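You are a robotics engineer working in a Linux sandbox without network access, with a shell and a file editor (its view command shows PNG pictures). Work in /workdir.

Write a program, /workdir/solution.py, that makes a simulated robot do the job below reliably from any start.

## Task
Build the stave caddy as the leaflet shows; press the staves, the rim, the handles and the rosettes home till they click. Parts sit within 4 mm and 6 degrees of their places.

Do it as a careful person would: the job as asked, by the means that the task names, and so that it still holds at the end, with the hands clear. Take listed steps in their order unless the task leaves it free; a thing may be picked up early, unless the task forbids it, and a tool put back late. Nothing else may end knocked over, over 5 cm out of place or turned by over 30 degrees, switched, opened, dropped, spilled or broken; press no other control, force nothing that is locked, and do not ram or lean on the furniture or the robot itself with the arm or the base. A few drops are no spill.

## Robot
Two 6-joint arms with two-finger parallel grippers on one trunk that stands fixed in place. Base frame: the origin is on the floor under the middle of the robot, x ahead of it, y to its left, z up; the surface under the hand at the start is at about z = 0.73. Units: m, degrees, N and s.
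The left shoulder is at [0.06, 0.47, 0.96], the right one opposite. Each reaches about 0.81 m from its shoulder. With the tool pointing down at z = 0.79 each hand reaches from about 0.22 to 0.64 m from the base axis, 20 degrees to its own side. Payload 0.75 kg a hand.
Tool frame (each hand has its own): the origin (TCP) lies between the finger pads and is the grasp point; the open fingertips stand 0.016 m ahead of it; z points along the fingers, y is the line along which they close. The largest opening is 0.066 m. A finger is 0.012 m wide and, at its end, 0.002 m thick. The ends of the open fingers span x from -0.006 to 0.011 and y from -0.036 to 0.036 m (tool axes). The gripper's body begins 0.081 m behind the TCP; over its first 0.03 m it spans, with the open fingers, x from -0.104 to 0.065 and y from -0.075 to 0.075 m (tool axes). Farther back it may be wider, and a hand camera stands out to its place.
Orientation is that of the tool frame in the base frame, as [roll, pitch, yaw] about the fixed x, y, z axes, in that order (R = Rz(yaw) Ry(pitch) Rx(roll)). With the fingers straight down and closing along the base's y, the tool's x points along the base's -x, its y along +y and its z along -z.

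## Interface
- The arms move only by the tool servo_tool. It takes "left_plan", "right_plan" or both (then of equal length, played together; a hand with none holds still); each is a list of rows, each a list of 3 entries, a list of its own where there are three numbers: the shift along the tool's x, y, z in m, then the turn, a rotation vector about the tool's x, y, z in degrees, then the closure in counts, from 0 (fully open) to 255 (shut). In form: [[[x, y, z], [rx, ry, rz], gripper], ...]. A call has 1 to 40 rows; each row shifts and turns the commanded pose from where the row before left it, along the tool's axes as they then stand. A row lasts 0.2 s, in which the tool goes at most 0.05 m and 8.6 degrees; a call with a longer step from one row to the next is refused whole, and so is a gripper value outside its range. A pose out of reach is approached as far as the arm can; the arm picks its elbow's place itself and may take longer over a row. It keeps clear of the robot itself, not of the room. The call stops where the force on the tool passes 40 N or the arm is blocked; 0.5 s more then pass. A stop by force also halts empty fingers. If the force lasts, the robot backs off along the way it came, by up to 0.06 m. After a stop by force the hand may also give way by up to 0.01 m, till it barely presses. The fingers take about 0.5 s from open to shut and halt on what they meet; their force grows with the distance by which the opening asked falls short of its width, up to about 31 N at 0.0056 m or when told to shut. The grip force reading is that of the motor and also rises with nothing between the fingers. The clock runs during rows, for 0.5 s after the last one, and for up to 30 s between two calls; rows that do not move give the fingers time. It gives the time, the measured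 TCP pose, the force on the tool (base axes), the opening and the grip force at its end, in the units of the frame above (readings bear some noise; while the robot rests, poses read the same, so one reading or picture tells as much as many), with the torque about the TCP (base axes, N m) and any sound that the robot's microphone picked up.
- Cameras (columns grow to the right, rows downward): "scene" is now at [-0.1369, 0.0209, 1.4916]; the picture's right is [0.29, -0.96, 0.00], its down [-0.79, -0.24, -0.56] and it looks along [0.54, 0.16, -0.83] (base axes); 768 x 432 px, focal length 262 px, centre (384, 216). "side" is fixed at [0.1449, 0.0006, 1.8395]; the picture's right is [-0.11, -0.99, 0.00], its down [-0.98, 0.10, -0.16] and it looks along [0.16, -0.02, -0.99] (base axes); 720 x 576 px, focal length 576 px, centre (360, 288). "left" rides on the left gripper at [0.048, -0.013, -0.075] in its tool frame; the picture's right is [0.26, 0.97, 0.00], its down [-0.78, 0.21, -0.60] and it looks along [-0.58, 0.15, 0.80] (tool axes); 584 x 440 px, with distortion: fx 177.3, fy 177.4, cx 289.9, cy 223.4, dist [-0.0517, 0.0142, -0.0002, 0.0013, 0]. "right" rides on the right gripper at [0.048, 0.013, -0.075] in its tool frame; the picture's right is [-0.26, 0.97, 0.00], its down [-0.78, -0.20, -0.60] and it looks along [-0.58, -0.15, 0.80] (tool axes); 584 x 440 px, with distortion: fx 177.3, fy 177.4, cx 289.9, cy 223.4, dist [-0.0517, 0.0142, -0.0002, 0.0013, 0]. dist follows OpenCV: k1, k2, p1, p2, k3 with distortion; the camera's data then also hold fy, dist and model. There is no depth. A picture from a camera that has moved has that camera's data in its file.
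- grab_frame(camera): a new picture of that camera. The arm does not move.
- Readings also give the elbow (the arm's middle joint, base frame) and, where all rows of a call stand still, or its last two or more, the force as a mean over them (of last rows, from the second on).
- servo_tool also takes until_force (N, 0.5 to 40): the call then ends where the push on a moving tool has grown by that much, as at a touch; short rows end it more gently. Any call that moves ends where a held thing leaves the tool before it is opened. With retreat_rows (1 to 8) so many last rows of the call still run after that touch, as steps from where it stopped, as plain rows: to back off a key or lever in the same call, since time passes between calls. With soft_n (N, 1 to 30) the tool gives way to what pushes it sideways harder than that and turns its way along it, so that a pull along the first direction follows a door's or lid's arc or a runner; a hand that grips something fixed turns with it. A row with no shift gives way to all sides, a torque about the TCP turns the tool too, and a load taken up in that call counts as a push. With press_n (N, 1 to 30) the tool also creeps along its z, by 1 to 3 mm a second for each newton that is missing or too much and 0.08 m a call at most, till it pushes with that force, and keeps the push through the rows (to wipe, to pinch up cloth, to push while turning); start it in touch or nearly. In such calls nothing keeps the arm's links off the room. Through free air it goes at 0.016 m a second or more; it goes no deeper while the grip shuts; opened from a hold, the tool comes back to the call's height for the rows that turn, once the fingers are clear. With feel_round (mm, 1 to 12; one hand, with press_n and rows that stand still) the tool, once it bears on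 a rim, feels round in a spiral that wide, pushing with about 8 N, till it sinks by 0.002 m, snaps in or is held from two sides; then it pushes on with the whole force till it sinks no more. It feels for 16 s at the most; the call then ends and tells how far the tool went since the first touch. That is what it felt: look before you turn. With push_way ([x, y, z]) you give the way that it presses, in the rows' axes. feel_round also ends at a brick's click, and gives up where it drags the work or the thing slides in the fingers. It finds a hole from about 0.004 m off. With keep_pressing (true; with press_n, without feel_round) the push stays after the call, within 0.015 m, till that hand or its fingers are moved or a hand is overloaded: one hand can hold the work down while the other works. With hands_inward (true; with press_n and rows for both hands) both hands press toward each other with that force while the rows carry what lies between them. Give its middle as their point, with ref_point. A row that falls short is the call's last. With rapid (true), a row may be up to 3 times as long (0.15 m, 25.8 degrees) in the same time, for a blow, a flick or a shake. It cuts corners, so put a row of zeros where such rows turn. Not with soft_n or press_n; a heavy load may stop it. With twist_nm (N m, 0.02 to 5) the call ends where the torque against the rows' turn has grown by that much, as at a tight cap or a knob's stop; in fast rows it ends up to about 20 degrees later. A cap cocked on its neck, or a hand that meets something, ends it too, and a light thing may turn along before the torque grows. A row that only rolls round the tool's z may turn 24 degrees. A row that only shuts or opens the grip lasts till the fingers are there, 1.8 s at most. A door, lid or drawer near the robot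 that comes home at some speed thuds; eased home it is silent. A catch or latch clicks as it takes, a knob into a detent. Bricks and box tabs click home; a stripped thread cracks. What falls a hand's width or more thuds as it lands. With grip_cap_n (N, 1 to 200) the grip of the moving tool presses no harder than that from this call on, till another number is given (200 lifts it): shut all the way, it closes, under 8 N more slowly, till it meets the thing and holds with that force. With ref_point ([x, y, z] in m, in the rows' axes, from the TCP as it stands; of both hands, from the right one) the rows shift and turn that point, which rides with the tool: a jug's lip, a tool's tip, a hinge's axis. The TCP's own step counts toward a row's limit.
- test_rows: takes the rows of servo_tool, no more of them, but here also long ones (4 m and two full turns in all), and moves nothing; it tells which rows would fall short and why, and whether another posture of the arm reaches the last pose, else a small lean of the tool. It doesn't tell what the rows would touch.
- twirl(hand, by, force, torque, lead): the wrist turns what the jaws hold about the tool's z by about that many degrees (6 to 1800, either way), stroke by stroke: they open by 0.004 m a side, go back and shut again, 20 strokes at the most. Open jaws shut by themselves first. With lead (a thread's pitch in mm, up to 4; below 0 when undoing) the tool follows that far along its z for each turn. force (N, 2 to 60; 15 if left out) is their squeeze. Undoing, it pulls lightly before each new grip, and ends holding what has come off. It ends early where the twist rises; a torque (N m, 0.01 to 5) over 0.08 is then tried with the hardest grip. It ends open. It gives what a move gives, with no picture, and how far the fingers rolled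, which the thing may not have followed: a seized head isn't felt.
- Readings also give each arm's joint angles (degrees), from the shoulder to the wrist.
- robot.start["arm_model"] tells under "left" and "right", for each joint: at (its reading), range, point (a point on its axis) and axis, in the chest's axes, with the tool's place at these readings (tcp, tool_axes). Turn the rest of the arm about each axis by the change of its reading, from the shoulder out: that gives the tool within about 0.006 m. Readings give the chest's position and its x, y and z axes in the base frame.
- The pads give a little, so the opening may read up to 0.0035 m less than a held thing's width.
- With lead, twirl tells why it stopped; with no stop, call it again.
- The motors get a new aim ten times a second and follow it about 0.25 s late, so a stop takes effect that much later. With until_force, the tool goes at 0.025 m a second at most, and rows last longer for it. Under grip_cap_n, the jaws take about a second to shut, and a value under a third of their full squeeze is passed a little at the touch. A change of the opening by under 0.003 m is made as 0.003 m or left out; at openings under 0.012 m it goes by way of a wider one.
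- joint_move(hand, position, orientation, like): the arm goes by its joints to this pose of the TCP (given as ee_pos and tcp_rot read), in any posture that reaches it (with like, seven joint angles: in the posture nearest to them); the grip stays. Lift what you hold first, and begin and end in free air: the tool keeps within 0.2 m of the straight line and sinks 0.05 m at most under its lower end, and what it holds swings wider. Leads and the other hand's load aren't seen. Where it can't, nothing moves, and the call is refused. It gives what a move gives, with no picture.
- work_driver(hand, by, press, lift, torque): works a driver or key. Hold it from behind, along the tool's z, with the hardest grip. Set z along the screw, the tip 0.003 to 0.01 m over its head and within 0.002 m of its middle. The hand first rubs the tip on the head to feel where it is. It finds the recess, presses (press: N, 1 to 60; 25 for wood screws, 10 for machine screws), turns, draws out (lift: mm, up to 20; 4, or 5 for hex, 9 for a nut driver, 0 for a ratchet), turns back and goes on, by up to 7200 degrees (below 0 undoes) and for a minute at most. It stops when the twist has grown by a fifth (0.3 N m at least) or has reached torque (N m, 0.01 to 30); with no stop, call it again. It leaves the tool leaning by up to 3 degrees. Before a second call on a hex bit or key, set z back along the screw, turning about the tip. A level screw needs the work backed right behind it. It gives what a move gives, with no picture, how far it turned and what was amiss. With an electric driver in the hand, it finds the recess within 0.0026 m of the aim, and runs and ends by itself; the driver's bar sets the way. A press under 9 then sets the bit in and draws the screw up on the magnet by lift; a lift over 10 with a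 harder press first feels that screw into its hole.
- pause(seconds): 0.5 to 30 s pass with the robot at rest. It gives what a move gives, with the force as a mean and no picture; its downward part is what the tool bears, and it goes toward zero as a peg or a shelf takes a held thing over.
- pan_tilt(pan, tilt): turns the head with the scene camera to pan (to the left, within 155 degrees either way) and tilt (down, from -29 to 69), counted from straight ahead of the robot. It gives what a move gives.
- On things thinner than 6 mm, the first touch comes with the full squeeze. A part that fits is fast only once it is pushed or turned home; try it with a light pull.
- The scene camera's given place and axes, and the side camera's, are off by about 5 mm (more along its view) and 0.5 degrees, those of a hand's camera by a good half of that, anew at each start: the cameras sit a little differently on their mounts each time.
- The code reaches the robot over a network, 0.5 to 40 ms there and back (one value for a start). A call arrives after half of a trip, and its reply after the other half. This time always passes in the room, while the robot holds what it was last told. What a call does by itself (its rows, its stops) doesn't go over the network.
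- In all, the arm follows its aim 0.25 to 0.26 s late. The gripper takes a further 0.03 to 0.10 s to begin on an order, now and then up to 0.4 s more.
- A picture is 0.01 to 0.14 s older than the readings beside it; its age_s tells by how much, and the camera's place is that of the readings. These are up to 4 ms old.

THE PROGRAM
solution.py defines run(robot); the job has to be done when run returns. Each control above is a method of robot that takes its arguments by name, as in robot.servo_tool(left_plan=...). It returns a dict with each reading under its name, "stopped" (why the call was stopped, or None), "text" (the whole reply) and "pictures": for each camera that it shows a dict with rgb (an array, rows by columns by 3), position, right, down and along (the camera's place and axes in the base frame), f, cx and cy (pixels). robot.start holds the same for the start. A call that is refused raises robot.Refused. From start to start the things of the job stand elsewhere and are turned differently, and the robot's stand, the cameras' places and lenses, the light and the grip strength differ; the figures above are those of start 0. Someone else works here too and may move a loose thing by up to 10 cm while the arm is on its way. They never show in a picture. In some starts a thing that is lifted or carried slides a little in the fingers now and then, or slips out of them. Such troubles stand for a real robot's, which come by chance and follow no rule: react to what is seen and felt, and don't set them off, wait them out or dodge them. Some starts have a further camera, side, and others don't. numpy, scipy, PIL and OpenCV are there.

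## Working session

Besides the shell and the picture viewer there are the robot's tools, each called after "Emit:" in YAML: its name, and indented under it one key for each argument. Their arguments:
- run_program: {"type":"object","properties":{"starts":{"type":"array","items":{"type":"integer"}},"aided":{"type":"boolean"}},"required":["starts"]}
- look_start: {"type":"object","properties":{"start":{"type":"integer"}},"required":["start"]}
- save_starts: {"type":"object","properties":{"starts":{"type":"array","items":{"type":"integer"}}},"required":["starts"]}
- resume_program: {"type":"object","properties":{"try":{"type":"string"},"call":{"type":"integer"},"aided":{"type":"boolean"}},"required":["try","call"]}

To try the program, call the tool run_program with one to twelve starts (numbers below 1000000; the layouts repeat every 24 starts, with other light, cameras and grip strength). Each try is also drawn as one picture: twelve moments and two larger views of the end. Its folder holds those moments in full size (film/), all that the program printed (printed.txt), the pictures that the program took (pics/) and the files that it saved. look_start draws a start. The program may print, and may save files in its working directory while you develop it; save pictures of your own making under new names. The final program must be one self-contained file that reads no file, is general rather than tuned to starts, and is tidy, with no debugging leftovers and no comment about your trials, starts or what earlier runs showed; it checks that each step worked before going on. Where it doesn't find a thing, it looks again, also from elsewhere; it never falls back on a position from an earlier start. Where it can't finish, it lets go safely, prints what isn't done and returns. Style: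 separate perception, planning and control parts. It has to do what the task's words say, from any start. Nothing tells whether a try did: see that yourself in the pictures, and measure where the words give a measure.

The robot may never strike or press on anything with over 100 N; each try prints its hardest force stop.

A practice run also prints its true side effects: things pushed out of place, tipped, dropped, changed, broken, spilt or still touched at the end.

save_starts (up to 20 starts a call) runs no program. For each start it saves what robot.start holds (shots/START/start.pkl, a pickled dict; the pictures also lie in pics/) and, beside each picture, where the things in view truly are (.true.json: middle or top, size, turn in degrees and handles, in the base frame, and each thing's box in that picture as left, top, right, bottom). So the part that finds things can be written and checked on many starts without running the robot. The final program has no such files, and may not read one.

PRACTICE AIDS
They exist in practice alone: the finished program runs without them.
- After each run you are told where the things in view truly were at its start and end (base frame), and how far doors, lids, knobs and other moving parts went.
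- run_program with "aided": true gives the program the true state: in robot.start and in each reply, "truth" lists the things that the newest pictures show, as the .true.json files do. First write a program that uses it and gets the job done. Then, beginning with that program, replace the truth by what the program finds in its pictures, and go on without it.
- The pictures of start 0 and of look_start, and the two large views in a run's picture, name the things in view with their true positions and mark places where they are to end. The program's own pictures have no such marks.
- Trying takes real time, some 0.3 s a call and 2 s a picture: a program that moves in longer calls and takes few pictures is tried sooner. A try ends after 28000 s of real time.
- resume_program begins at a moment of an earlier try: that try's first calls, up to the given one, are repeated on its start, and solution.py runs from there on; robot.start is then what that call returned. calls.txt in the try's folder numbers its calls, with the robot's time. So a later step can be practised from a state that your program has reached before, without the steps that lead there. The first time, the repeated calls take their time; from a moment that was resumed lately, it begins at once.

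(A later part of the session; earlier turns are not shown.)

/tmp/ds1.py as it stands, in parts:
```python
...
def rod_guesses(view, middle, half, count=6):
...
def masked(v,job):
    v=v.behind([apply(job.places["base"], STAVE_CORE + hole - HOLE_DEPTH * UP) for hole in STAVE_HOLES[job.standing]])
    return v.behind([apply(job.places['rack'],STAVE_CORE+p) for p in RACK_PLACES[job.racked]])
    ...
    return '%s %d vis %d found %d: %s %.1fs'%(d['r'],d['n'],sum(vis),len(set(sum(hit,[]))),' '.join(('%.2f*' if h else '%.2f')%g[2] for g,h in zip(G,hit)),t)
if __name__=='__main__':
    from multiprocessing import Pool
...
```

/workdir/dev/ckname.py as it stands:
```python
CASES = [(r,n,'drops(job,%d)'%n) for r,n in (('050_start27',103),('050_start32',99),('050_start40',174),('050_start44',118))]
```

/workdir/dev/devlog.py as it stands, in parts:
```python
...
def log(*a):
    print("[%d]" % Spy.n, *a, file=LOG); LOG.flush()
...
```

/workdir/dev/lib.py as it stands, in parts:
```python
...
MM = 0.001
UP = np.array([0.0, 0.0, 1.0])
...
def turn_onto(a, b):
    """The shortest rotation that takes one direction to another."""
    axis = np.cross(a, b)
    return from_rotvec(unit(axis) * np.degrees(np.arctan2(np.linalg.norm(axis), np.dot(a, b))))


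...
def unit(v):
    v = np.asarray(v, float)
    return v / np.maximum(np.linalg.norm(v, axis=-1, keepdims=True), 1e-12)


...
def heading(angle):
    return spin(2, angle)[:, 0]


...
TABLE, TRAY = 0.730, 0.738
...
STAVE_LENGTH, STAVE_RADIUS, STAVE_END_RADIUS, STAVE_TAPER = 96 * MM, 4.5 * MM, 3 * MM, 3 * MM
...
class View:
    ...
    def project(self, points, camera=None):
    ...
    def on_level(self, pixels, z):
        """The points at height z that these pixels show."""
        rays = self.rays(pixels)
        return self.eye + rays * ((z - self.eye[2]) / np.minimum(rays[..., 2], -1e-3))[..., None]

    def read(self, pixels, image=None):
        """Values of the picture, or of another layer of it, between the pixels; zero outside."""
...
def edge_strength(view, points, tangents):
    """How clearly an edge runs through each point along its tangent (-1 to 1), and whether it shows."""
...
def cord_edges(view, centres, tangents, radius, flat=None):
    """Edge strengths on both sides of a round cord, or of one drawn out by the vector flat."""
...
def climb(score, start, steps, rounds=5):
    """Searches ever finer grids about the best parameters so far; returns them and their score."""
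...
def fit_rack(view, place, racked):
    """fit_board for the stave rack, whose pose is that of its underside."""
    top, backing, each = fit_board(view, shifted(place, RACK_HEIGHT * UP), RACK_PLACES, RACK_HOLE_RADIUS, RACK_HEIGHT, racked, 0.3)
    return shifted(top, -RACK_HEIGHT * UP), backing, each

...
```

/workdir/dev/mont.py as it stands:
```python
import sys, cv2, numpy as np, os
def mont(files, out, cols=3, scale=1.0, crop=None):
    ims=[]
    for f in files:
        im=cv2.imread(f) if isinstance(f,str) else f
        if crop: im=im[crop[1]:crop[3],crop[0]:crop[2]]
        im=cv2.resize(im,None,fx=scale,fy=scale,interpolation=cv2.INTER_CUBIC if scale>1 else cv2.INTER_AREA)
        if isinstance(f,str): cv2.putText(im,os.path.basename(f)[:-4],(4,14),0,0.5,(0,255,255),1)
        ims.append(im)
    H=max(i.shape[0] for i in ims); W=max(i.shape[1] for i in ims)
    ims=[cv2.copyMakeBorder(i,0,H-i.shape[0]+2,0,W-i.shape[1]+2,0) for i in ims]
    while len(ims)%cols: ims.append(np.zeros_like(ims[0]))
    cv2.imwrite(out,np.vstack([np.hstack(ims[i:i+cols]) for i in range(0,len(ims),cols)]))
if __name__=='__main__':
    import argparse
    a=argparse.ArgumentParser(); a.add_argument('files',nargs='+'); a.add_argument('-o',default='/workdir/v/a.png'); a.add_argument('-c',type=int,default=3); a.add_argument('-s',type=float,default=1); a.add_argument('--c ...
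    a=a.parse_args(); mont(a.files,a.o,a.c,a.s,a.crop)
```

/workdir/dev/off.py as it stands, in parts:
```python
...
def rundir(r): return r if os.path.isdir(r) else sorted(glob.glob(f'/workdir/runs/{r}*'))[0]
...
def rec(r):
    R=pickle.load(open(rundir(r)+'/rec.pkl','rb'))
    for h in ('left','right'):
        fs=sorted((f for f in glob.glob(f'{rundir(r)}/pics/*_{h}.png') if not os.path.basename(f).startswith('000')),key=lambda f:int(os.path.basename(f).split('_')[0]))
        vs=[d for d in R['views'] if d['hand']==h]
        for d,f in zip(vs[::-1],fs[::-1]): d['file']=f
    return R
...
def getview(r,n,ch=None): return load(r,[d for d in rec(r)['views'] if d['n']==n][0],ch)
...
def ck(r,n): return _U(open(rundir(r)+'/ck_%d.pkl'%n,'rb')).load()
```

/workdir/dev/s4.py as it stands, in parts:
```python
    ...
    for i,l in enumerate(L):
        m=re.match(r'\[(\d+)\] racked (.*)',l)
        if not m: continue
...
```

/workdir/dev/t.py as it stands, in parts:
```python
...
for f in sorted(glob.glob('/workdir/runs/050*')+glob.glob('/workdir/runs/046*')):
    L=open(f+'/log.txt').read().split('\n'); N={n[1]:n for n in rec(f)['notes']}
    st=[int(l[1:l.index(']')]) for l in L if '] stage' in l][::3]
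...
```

View /workdir/v/a.png

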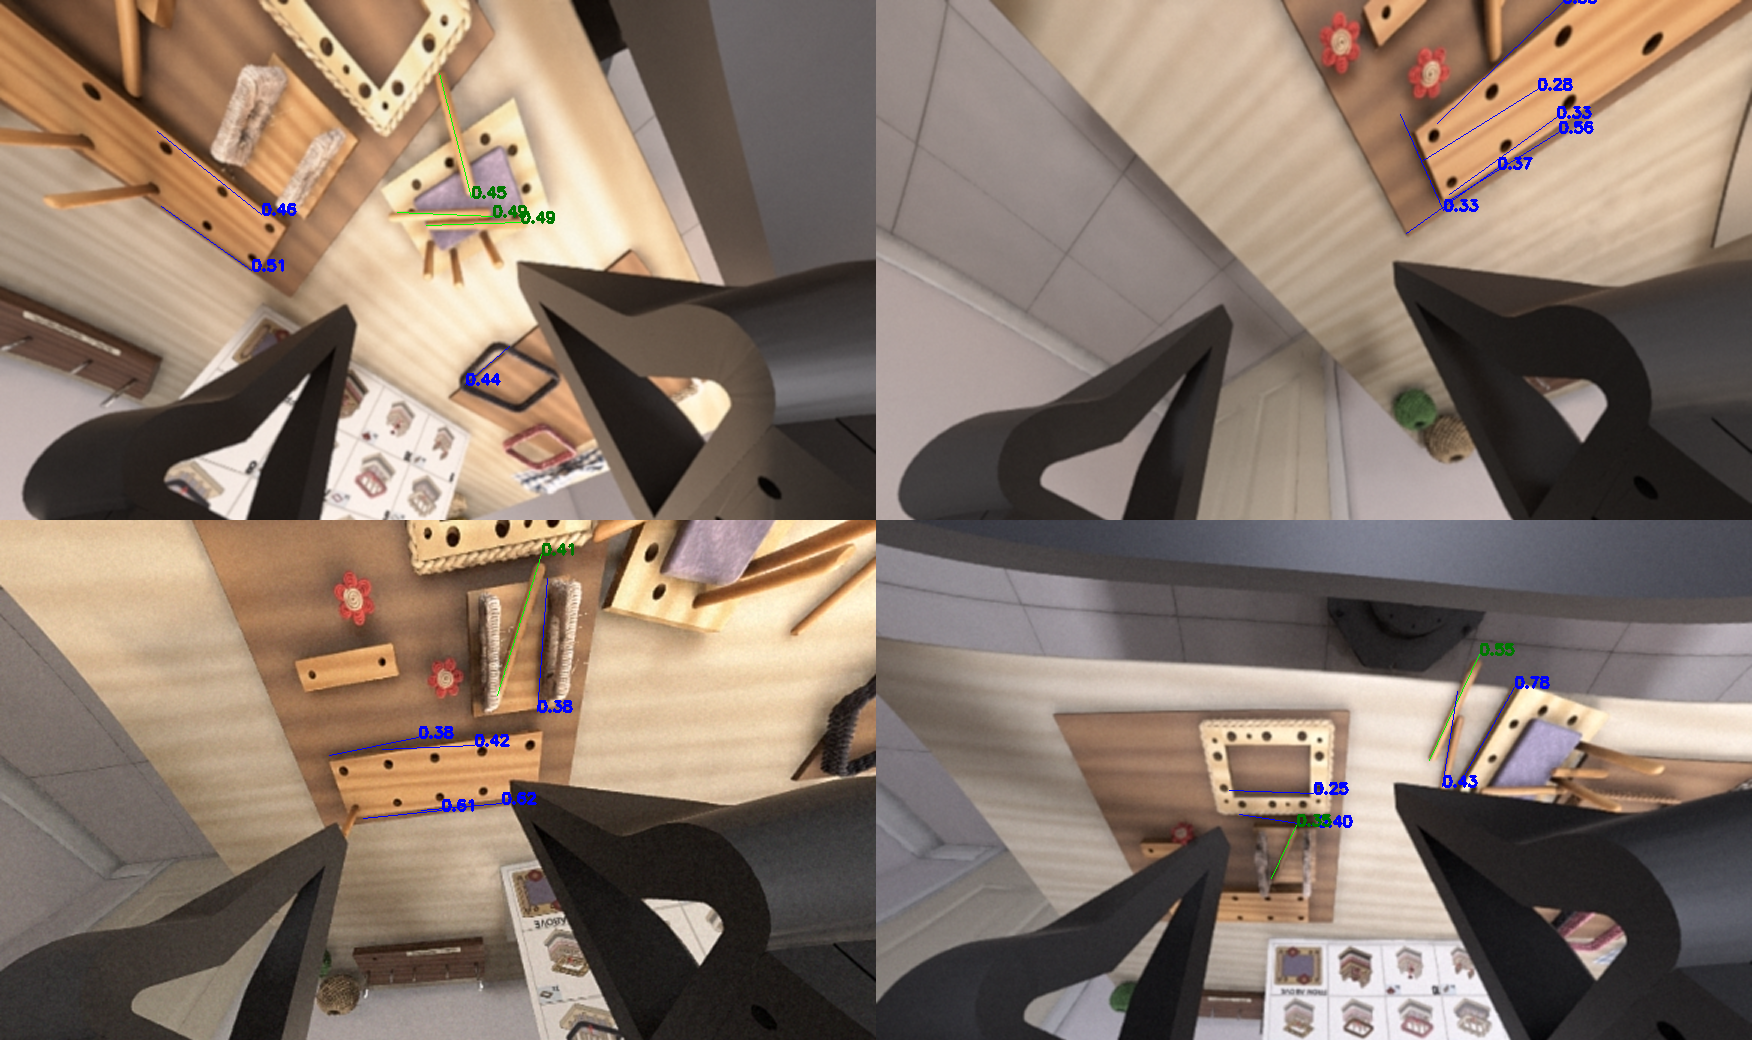

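```bash
cd /workdir/dev; cat > /tmp/ds2.py <<'E'
import sys; sys.path.insert(0,'/tmp')
from ds1 import *
def rod_parts(view, middles, axes):
    middles, axes = middles[..., None, :], axes[..., None, :]
    along = np.r_[np.linspace(-42, 42, 13), -64, -56, 56, 64][:, None] * MM
    strength, shown = cord_edges(view, middles + along * axes, axes, STAVE_RADIUS)
    n=np.maximum(shown[...,:13].sum(-1),1)
    sides = strength[..., :13].sum(-1)/n
    beyond = np.maximum(strength[..., 13:].reshape(strength.shape[:-1]+(2,2)).mean(-1).min(0),0).max(-1)
    side = unit(np.cross(axes, middles - view.eye))
    front = np.cross(axes, side)
    out = np.array([-1, -1, 1, 1])[:, None] * axes
    tips = middles + STAVE_LENGTH/2 * out + np.array([-1.3, 1.3, -1.3, 1.3])[:, None] * MM * side + 2.5*MM*front*np.sign((front*(middles-view.eye)).sum(-1,keepdims=True))*-np.sign((out*(middles-view.eye)).sum(-1,keepdims=True))
    e,es = edge_strength(view, tips, side)
    ends = e.sum(-1)/np.maximum(es.sum(-1),2)
    px=view.project(middles + along[:13] * axes); ok=view.read(px,view.free)>0.99
    light=np.log(view.read(px)+15)
    red,green,blue=np.moveaxis(light,-1,0)
    wood=np.clip((red-blue-0.25)/0.2,0,1)*(red-green>0.08)*(green-blue>0.8*(red-green))
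    step=np.linalg.norm(np.diff(light,axis=-2),axis=-1)
    ok2=ok[...,1:]&ok[...,:-1]
    even=(ok2/(1+(step/0.15)**2)).sum(-1)/np.maximum(ok2.sum(-1),1)
    wood=(wood*ok).sum(-1)/np.maximum(ok.sum(-1),1)
    return 0.7*sides.min(0)+0.3*sides.mean(0), ends, beyond, wood, even, shown[...,:13].mean((0,-1))
def like(views,mid,ax,parts=False):
    P=np.array([rod_parts(v,mid,ax) for v in views]); w=P[:,5:]
    s,e,b,wood,even=(P[:,:5]*w).sum(0)/np.maximum(w.sum(0),1.3)
    if parts: return np.array([s,e,b,wood,even,w.sum(0)[0]])
    return (0.75*s+0.25*e-0.2*b)*(0.5+0.5*wood)*(0.5+0.5*even)
def fit_rod(views,p,yaw):
    v=views[0]; px=v.project(np.array([p+0.045*heading(yaw),p-0.045*heading(yaw)]))
    zs=TABLE+STAVE_RADIUS+np.arange(0,0.058,0.004)
    E=np.array([v.on_level(px,z) for z in zs])
    a,b=np.repeat(E[:,0],len(zs),0),np.tile(E[:,1],(len(zs),1))
    ax=np.repeat(unit(a-b),11,0); mid=np.repeat((a+b)/2,11,0)+np.tile(np.arange(-20,21,4),len(a))[:,None]*MM*ax
    s=like(views,mid,ax); k=s.argmax(); F=turn_onto(UP,ax[k])
    def rods(t): return mid[k]+t[:,:3]@F.T*MM, unit(np.c_[t[:,3:],np.full(len(t),48)]@F.T)
    best,sc=climb(lambda t:like(views,*rods(t)),np.zeros(5),(1.5,1.5,2.5,1.5,1.5),4)
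    m,x=rods(best[None]); return m[0],x[0],sc,like(views,m,x,True)[:,0]
def case(ds):
    d=ds[0]; job=ck(d['r'],d['ck']); views=[masked(getview(e['r'],e['n']),job) for e in ds]; v=views[0]
    mid=v.on_level(np.array([290.,140.]),TRAY); out=[]; t0=time.time()
    for p,yaw,s in rod_guesses(v,mid,0.22,8):
        m,x,sc,parts=fit_rod(views,p,yaw)
        err=min([(np.linalg.norm(c-m),c-m) for c,_,_ in d['staves']],key=lambda e:e[0],default=(1,0))
        if parts[5]>1.3: out.append((sc,'%s %d %s g%.2f s%.2f %s z%.0f pitch %.0f %s'%(d['r'],d['n'],'TRUE ' if err[0]<0.014 else 'false',s,sc,parts,m[2]*1000,np.degrees(np.arcsin(x[2])),(err[1]*1000).round(1) if err[0]<0.03 else (m*1000).round(0))))
    return out
if __name__=='__main__':
    by={(d['r'],d['n']):d for d in D}
    sets=[('058',(249,251)),('058',(416,418,420)),('058',(420,416,428)),('058',(443,441,445)),('058',(428,430,426)),('058',(184,186)),('059',(308,310)),('059',(310,308)),('059',(252,254)),('060',(344,346,350)),('060',(350,348,358)),('060',(358,360,356)),('060',(373,375,379)),('060',(346,352,348))]
    from multiprocessing import Pool
    with Pool(2) as p: R=sum(p.map(case,[[by[r,n] for n in ns] for r,ns in sets]),[])
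    R.sort(key=lambda r:-r[0])
    for r in R:
        if r[0]>0.33 or 'TRUE' in r[1]: print(r[1])
E
./py /tmp/ds2.py
```

```text
058 420 TRUE  g0.51 s0.50 [0.55 0.49 0.   1.   0.86 2.38] z752 pitch 14 [-1.4  0.4  1.5]
058 416 TRUE  g0.48 s0.49 [0.51 0.53 0.   1.   0.87 3.  ] z751 pitch 12 [-1.1  0.   2.2]
060 350 TRUE  g0.55 s0.48 [0.6  0.28 0.01 1.   0.86 2.  ] z737 pitch 11 [-2.9  3.4 -3.4]
058 416 TRUE  g0.73 s0.48 [0.71 0.26 0.04 1.   0.62 2.81] z738 pitch 3 [-4.2 -9.7 -3.2]
060 344 TRUE  g0.37 s0.47 [0.48 0.49 0.   1.   0.93 1.85] z749 pitch -21 [ 0.1 -0.7  2. ]
058 420 TRUE  g0.51 s0.46 [0.53 0.45 0.07 1.   0.88 2.38] z745 pitch 4 [-1.   0.5 -3.1]
058 443 TRUE  g0.74 s0.46 [0.61 0.31 0.19 1.   0.84 1.35] z739 pitch 1 [-3.3  3.4  2.5]
058 428 TRUE  g0.56 s0.46 [0.59 0.27 0.15 1.   0.91 1.5 ] z742 pitch 8 [-0.2  1.6  4.8]
060 358 TRUE  g0.43 s0.44 [0.47 0.39 0.   1.   0.96 1.92] z753 pitch -21 [ 1.1  0.3 -2. ]
060 350 TRUE  g0.43 s0.44 [0.52 0.29 0.01 1.   0.92 1.77] z737 pitch 2 [ 0.2  2.2 -1.7]
058 443 TRUE  g0.51 s0.44 [0.56 0.37 0.01 1.   0.73 1.35] z764 pitch 17 [ -0.2   2.8 -10.6]
058 428 TRUE  g0.55 s0.43 [0.57 0.22 0.06 1.   0.85 1.5 ] z737 pitch 1 [-1.   0.9 -2. ]
058 416 TRUE  g0.55 s0.43 [0.52 0.31 0.05 1.   0.86 3.  ] z746 pitch 6 [-0.2  0.4 -4.4]
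060 358 TRUE  g0.43 s0.43 [0.52 0.3  0.   0.95 0.88 1.81] z762 pitch -5 [1.3 1.8 4.4]
060 373 TRUE  g0.40 s0.42 [0.49 0.29 0.   1.   0.93 2.35] z756 pitch -24 [-0.7 -2.1 -4.7]
060 344 TRUE  g0.52 s0.42 [0.53 0.16 0.   1.   0.94 2.12] z734 pitch 1 [-0.2  1.1  1.2]
058 249 TRUE  g0.49 s0.42 [0.53 0.21 0.04 1.   0.91 1.31] z769 pitch 8 [ 0.3  2.6 -3.3]
058 443 TRUE  g0.60 s0.42 [0.61 0.19 0.2  0.93 0.88 2.  ] z755 pitch 1 [ 0.6 -1.5 -8. ]
058 416 TRUE  g0.66 s0.42 [ 0.7  -0.14  0.06  1.    0.75  2.92] z731 pitch 3 [ 1.5 -1.6  4.3]
060 373 TRUE  g0.47 s0.41 [0.46 0.41 0.   0.99 0.82 2.46] z758 pitch -1 [1.  5.4 7.7]
060 344 TRUE  g0.35 s0.40 [0.53 0.29 0.05 1.   0.77 1.73] z758 pitch -20 [ 0.6 -1.1 -1.9]
060 358 TRUE  g0.33 s0.38 [0.48 0.25 0.   1.   0.79 1.5 ] z757 pitch -20 [ 0.3 -0.6 -0.7]
058 420 TRUE  g0.65 s0.37 [ 0.65 -0.16  0.1   1.    0.75  3.  ] z733 pitch 3 [0.5 0.5 1.6]
058 428 TRUE  g0.47 s0.37 [0.51 0.09 0.01 0.96 0.88 2.  ] z763 pitch 3 [-0.9  1.   2.7]
058 420 false g0.69 s0.37 [0.62 0.06 0.12 0.95 0.65 2.96] z747 pitch 2 [ -6.9  -2.4 -12.3]
060 346 false g0.41 s0.35 [0.39 0.27 0.02 1.   0.96 2.5 ] z754 pitch 9 [ 534. -289.  754.]
058 184 false g0.32 s0.35 [0.49 0.   0.   1.   0.9  1.46] z746 pitch -8 [ 549. -175.  746.]
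058 428 TRUE  g0.40 s0.35 [0.41 0.3  0.02 1.   0.82 2.  ] z758 pitch -11 [ 2.4  2.8 -4.7]
060 346 TRUE  g0.44 s0.34 [0.33 0.46 0.   1.   0.87 3.  ] z758 pitch -0 [-2.3 -2.8 -1.9]
058 443 TRUE  g0.50 s0.34 [0.47 0.28 0.   0.69 0.88 2.  ] z768 pitch 3 [-1.9  1.3 -1.5]
058 249 false g0.37 s0.33 [0.37 0.24 0.   1.   0.98 2.  ] z753 pitch -5 [ 497. -156.  753.]
058 249 TRUE  g0.49 s0.32 [ 0.48 -0.04  0.    0.99  0.85  1.81] z759 pitch -20 [-4.8  3.3  6.7]
060 350 TRUE  g0.35 s0.28 [0.3  0.39 0.   1.   0.72 2.  ] z753 pitch 3 [-4.9 -0.3  3.3]
059 310 TRUE  g0.41 s0.24 [0.3  0.32 0.   1.   0.55 2.  ] z757 pitch 23 [11.1 -2.4 -0.9]
060 373 TRUE  g0.46 s0.20 [ 0.42 -0.05  0.22  0.9   0.65  2.88] z734 pitch -2 [-3.7 -2.5  1.1]
058 443 TRUE  g0.54 s0.19 [ 0.48 -0.43  0.14  0.91  0.78  1.58] z739 pitch 5 [12.4 -2.  -4. ]
```

```bash
cd /workdir/dev; cat ../runs/04[3-9]*/log.txt ../runs/05*/log.txt | grep "\] racked" | awk '{print $NF}' | sort -n | awk '{a[NR]=$1} END{print NR, a[1],a[2],a[3],a[5],a[10],a[int(NR/10)],a[int(NR/2)]}'; cat ../runs/0[2-6]*/log.txt | grep "in hole?" | awk '{print $(NF-1), $NF}' | sort -n | tr '\n' ';' | cut -c1-900; echo; cat src/41_table.py; cat > /tmp/r1.py <<'E'
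from off import *
# stave hypothesis on the slot just emptied, in the first picture that shows it afterwards from near by
for r in ('050_start27','050_start32','050_start40'):
    R=rec(r); L=open(rundir(r)+'/log.txt').read().split('\n')
    ns=[int(l[1:l.index(']')]) for l in L if '] racked' in l]
    cks=sorted(int(f.split('_')[-1][:-4]) for f in glob.glob(rundir(r)+'/ck_*'))
    out=[]
    for n in ns[1:]:
        job=ck(r,max(k for k in cks if k<n)); s=np.flatnonzero(job.racked)[0]
        v=getview(r,n); rk=job.racked.copy(); rk[s-1]=True
        a=fit_rack(v,job.places['rack'],rk)[2]; rk[s-1]=rk[s]=False; b=fit_rack(v,job.places['rack'],rk)[2]
        out.append('%.2f/%.2f %.2f/%.2f'%(a[s],b[s],a[s-1],b[s-1]))
    print(' | '.join(out))
E
./py /tmp/r1.py
```

```text
322 0.161 0.195 0.25 0.299 0.362 0.459 0.75
0.053 0.765;0.099 0.563;0.111 0.5;0.252 0.647;0.358 0.494;0.487 0.237;0.508 0.64;0.535 0.643;0.557 0.472;0.57 0.518;0.591 0.47;0.591 0.706;0.622 0.15;0.622 0.666;0.642 0.665;0.644 0.422;0.666 0.43;0.674 0.466;0.675 0.536;0.679 0.682;0.693 0.657;0.727 0.545;0.727 0.682;0.744 0.399;0.75 0.685;0.751 0.679;0.755 0.337;0.756 0.498;0.76 0.745;0.763 0.378;0.764 0.487;0.766 0.416;0.767 0.63;0.771 0.285;0.773 0.646;0.778 0.663;0.782 0.691;0.788 0.549;0.792 0.591;0.795 0.592;0.795 0.707;0.797 0.7;0.798 0.669;0.804 0.427;0.809 0.621;0.811 0.566;0.818 0.303;0.818 0.446;0.818 0.464;0.818 0.581;0.818 0.727;0.821 0.442;0.831 0.616;0.831 0.632;0.832 0.663;0.838 0.647;0.841 0.333;0.844 0.492;0.848 0.455;0.857 0.668;0.858 0.751;0.863 0.658;0.864 0.41;0.864 0.497;0.864 0.568;0.864 0.594;0.864 0.65;0.864 0.686;0.864 0.708;0.864 0.721;0.864 0.73;0.864 0.734;0.864 0.75;0.876 0.703;0.878 0.265;0.879 0.64;0.881



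# ======================================================================================
# Perception: the table
# ======================================================================================

def mosaic(chart, views):
    """The middle colour of each cell of a chart over the views that show it; black if none does."""
    layers = np.array([np.where(view.shows(chart.points)[..., None], chart.of(view), np.nan) for view in views])
    layers[0][np.isnan(layers).all(0)] = 0
    return np.nanmedian(layers, 0).astype(np.float32)


def sight_room(views, base):
    """Points of the table about the base, and how far each is from the nearest edge of anything else."""
    chart = Chart((0.42, base[1, 3]), 0.27, TABLE, 2 * MM)
    smooth = cv2.GaussianBlur(np.log(mosaic(chart, views) + 25), (0, 0), 1.0)
    slope = np.hypot(cv2.Sobel(smooth, cv2.CV_32F, 1, 0), cv2.Sobel(smooth, cv2.CV_32F, 0, 1)).max(2) / 8
    local = apply(inverse(base), chart.points)
    edges = (slope > 0.035) & (box_distance(local[..., 0], local[..., 1], *BASE_HALF) > 0.02)
    labels, _ = ndimage.label(edges, np.ones((3, 3)))
    edges &= np.bincount(labels.ravel())[labels] > 120
    return chart.points, ndimage.distance_transform_edt(~edges) * chart.cell
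0.98/0.73 0.11/1.00 | 0.89/0.73 0.12/1.00 | 0.80/0.73 0.03/1.00 | 0.93/0.69 0.04/1.00 | 0.90/0.74 0.00/0.00 | 0.97/0.73 0.09/1.00 | 0.79/0.74 0.01/1.00 | 0.81/0.73 0.01/1.00 | 0.73/0.73 0.00/1.00
0.95/0.71 0.11/1.00 | 0.91/0.68 0.16/1.00 | 0.90/0.74 0.12/1.00 | 0.61/0.73 0.22/1.00 | 0.96/0.64 0.00/0.00 | 0.97/0.69 0.26/1.00 | 0.91/0.74 0.03/1.00 | 0.80/0.57 0.04/1.00 | 0.79/0.55 0.00/1.00
0.91/0.68 0.02/1.00 | 0.90/0.77 0.17/1.00 | 0.92/0.68 0.10/1.00 | 0.61/0.70 0.21/1.00 | 0.88/0.73 0.00/0.00 | 0.90/0.74 0.00/1.00 | 0.79/0.68 0.00/1.00 | 0.84/0.69 0.03/1.00 | 0.79/0.73 0.01/1.00
```

```bash
cd /workdir/dev; ls; wc -l src/*; cat build.sh; cat e20.py; cat devlog.py
```

```text
an2.py
an3.py
an4.py
an5.py
an6.py
an7.py
an8.py
an9.py
b1.pkl
b1.py
b2.pkl
b2.py
b3.py
b4.pkl
b4.py
b4.txt
b5.py
b6.py
b7.py
build.sh
cal1.pkl
cal1.py
cal2.py
cal3.pkl
cal3.py
cal4.py
ch_006_start0.pkl
ch_006_start3.pkl
ckname.py
devlog.py
e1.py
e10.py
e11.py
e12.py
e13.py
e14.py
e15.py
e16.py
e2.py
e20.py
e21.py
e22.py
e23.py
e24.py
e3.py
e4.py
e5.py
e6.py
e7.py
e8.py
e9.py
ed.py
fing.pkl
fing.py
fing2.py
geo.py
h1.py
h10.py
h11.py
h2.py
h3.py
h4.py
h5.py
h6.py
h7.py
h8.py
h9.py
hb.pkl
hb.py
k1.py
lib.py
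m1.py
m2.py
m3.py
m4.py
m5.py
m6.py
m7.py
mont.py
mres.sh
multi.py
off.py
p1.py
p2.py
p3.py
pd.py
pd2.py
plot.py
py
q.py
r1.py
r2.pkl
r2.py
r3.py
r39.py
r39b.py
r39c.py
r39d.py
r39e.py
r39f.py
r39g.py
r39h.py
r4.py
r5.py
res.sh
ro1.py
ro2.py
ro3.py
ro4.py
ro5.py
ro6.py
ro7.py
ro8.py
ro9.py
s1.pkl
s1.py
s2.py
s3.py
s4.py
src
src_046
t.py
t1.py
t2.py
t3.py
t4.py
t5.py
t6.py
t7.py
t8.py
t9.npy
t9.py
tb.py
views.py
vp.py
x2.py
x3.py
x4.py
x5.py
x6.py
x_base.py
   121 src/00_head.py
    57 src/05_kit.py
    80 src/10_robot.py
   190 src/20_view.py
   105 src/30_holes.py
    39 src/35_calib.py
   196 src/40_edges.py
    23 src/41_table.py
    83 src/42_staves.py
    47 src/43_pad.py
   162 src/44_bands.py
    51 src/46_rim.py
   146 src/47_handle.py
    36 src/48_caddy.py
   234 src/50_control.py
   262 src/60_plan.py
   281 src/70_job.py
   440 src/80_steps.py
   192 src/82_top.py
    16 src/90_run.py
  2761 total
#!/bin/bash
# usage: build.sh [extra files...]  -> dev/lib.py (library) and solution.py (library + extras)
cd /workdir/dev
cat src/*.py > lib.py
cat lib.py "$@" > ../solution.py
_sits = Job.band_sits
def band_sits(self, arm):
    r = _sits(self, arm)
    on = [t for t in things("band") if np.linalg.norm(t["centre"][:2] - self.places["base"][:2, 3]) < 0.04]
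    if on or Spy.truth:
        good = len(on) == self.layers + 1 and all(t["tilt"] < 4 for t in on) and max(t["centre"][2] for t in on) < self.layer_height(1)
        log("TRUTH", r, good, [(t["centre"], t["yaw"], t["tilt"]) for t in on[-1:]] if not good else "")
        if not good and len(on) > self.layers: checkpoint(self, "hung"); raise RuntimeError("hung")
    return r
Job.band_sits = band_sits
_ck = checkpoint
def checkpoint(job, tag):
    if tag == "low": job.left.look()
    else: _ck(job, tag)
_back = Job.back_off
def back_off(self, arm):
    _back(self, arm); checkpoint(self, "trouble")
Job.back_off = back_off
_lay = Job.lay_pad
def lay_pad(self): checkpoint(self, "centred"); _lay(self); checkpoint(self, "pad")
Job.lay_pad = lay_pad
_rim = Job.fit_on_rim
def fit_on_rim(self): _rim(self); checkpoint(self, "rim")
Job.fit_on_rim = fit_on_rim
TRIES = 7
run = guarded(run)

# ---------------- development harness (not part of the final program) ----------------
import pickle, time, os, traceback
np.set_printoptions(suppress=True, linewidth=200, precision=2)
LOG = open("log.txt", "w")
REC = dict(calls=[], views=[], notes=[])
def log(*a):
    print("[%d]" % Spy.n, *a, file=LOG); LOG.flush()
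class Spy:
    n = 0
    truth = {}
    def __init__(self, robot):
        self.r = robot; self.start = robot.start; self.Refused = robot.Refused
        Spy.truth = robot.start.get("truth"); Spy.last_truth = Spy.truth
    def __getattr__(self, name):
        def call(**kw):
            r = getattr(self.r, name)(**kw); Spy.n += 1
            if r.get("truth") and name == "grab_frame": Spy.last_truth = r["truth"]
            REC["calls"].append((Spy.n, name, {k: v for k, v in kw.items() if not k.endswith("_plan")}, {k: v for k, v in r.items() if k not in ("pictures",)}))
            extra = [l for l in r.get("text", "").split("\n") if l and not l.startswith(("left_", "right_", "time_s", "chest", "head pan", "right joints", "left joints", "stops so far")) and l.strip()]
            if name != "grab_frame" and extra: log("   >>", " | ".join(extra)[:300])
            return r
        return call
_look, _send = Arm.look, Arm.send
def look(self, *a, **k):
    v = _look(self, *a, **k); v.n = Spy.n; v.truth = Spy.last_truth
    REC["views"].append(dict(n=Spy.n, hand=self.name, joints=v.joints, width=v.width, camera=v.camera, offsets=self.chain.offsets.copy(), mount=self.chain.mount_error.copy(), truth=Spy.last_truth))
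    return v
def send(self, aims, *a, **k):
    try: _send(self, aims, *a, **k)
    finally: REC["notes"].append(("send", Spy.n, self.name, np.array(aims), self.aim.copy(), self.joints.copy(), self.goal.copy(), self.trail.copy(), self.trails.copy(), None, self.force.copy(), self.width))
Arm.look, Arm.send = look, send
def save_rec(): pickle.dump(REC, open("rec.pkl", "wb"))
def things(name, truth=None): return [t for t in (truth or Spy.last_truth or []) if name in t["name"]]

def checkpoint(job, tag):
    log("checkpoint", tag)
    if tag != "ready": job = copy.copy(job); job.table_views = []; job.records = []; job.outlines = {}
    class P(pickle.Pickler):
        def persistent_id(self, o): return "robot" if isinstance(o, Spy) else None
        def reducer_override(self, o):
            if isinstance(o, View): return (View.__new__, (View,), {k: ({} if k == "cache" else v.astype(np.uint8) if k in ("rgb", "free") else v) for k, v in o.__dict__.items()})
            return NotImplemented
    import sys, types
    m = sys.modules.setdefault(__name__, types.ModuleType(__name__)); m.__dict__.update({k: v for k, v in globals().items() if isinstance(v, type)})
    with open("ck_%d.pkl" % Spy.n, "wb") as f: P(f).dump(job)
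def restore(robot, path):
    class U(pickle.Unpickler):
        def persistent_load(self, i): return robot
        def find_class(self, m, n): return globals()[n] if n in globals() and isinstance(globals()[n], type) and not m.startswith(("numpy", "scipy")) else super().find_class(m, n)
    Spy.n = int(path.split("_")[-1][:-4])
    job = U(open(path, "rb")).load()
    for _, v in getattr(job, "table_views", []): v.rgb, v.free = v.rgb.astype(np.float32), v.free.astype(np.float32)
    fresh = Job(robot)
    for o, f in ((job, fresh), (job.left, fresh.left), (job.right, fresh.right)):
        for k, v in f.__dict__.items(): o.__dict__.setdefault(k, v)
    return job

def state(a, tag=""):
    T = a.tool; r = a.reply
    log(tag, "p", T[:3, 3] * 1000, "err", (T - a.target)[:3, 3] * 1000, "F", a.force, "w", round(a.width * 1000, 1), "side", a.side_push[:2])
def observe(arm, c, d=0.2, z=0.83):
    out = bearing(c - arm.chain.shoulder)
    for lean in range(70, 0, -3):
        T = pose(np.array([c[0], c[1], z]) - d * heading(out), hand_down(out, lean))
        if arm.chain.margin(T) > 0: break
    log("observer lean", lean)
    arm.move(shifted(T, [0, 0, 0.05]), T)
def guarded(f):
    def run(robot):
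        robot = Spy(robot)
        try: f(robot)
        except SystemError: log('END')
        except Exception:
            log(traceback.format_exc()); print(traceback.format_exc()[-120:])
        finally: save_rec()
    return run
def note(*w): log(*[round(float(x), 3) if isinstance(x, (float, np.floating)) else np.array(x) if isinstance(x, list) else x for x in w])
```

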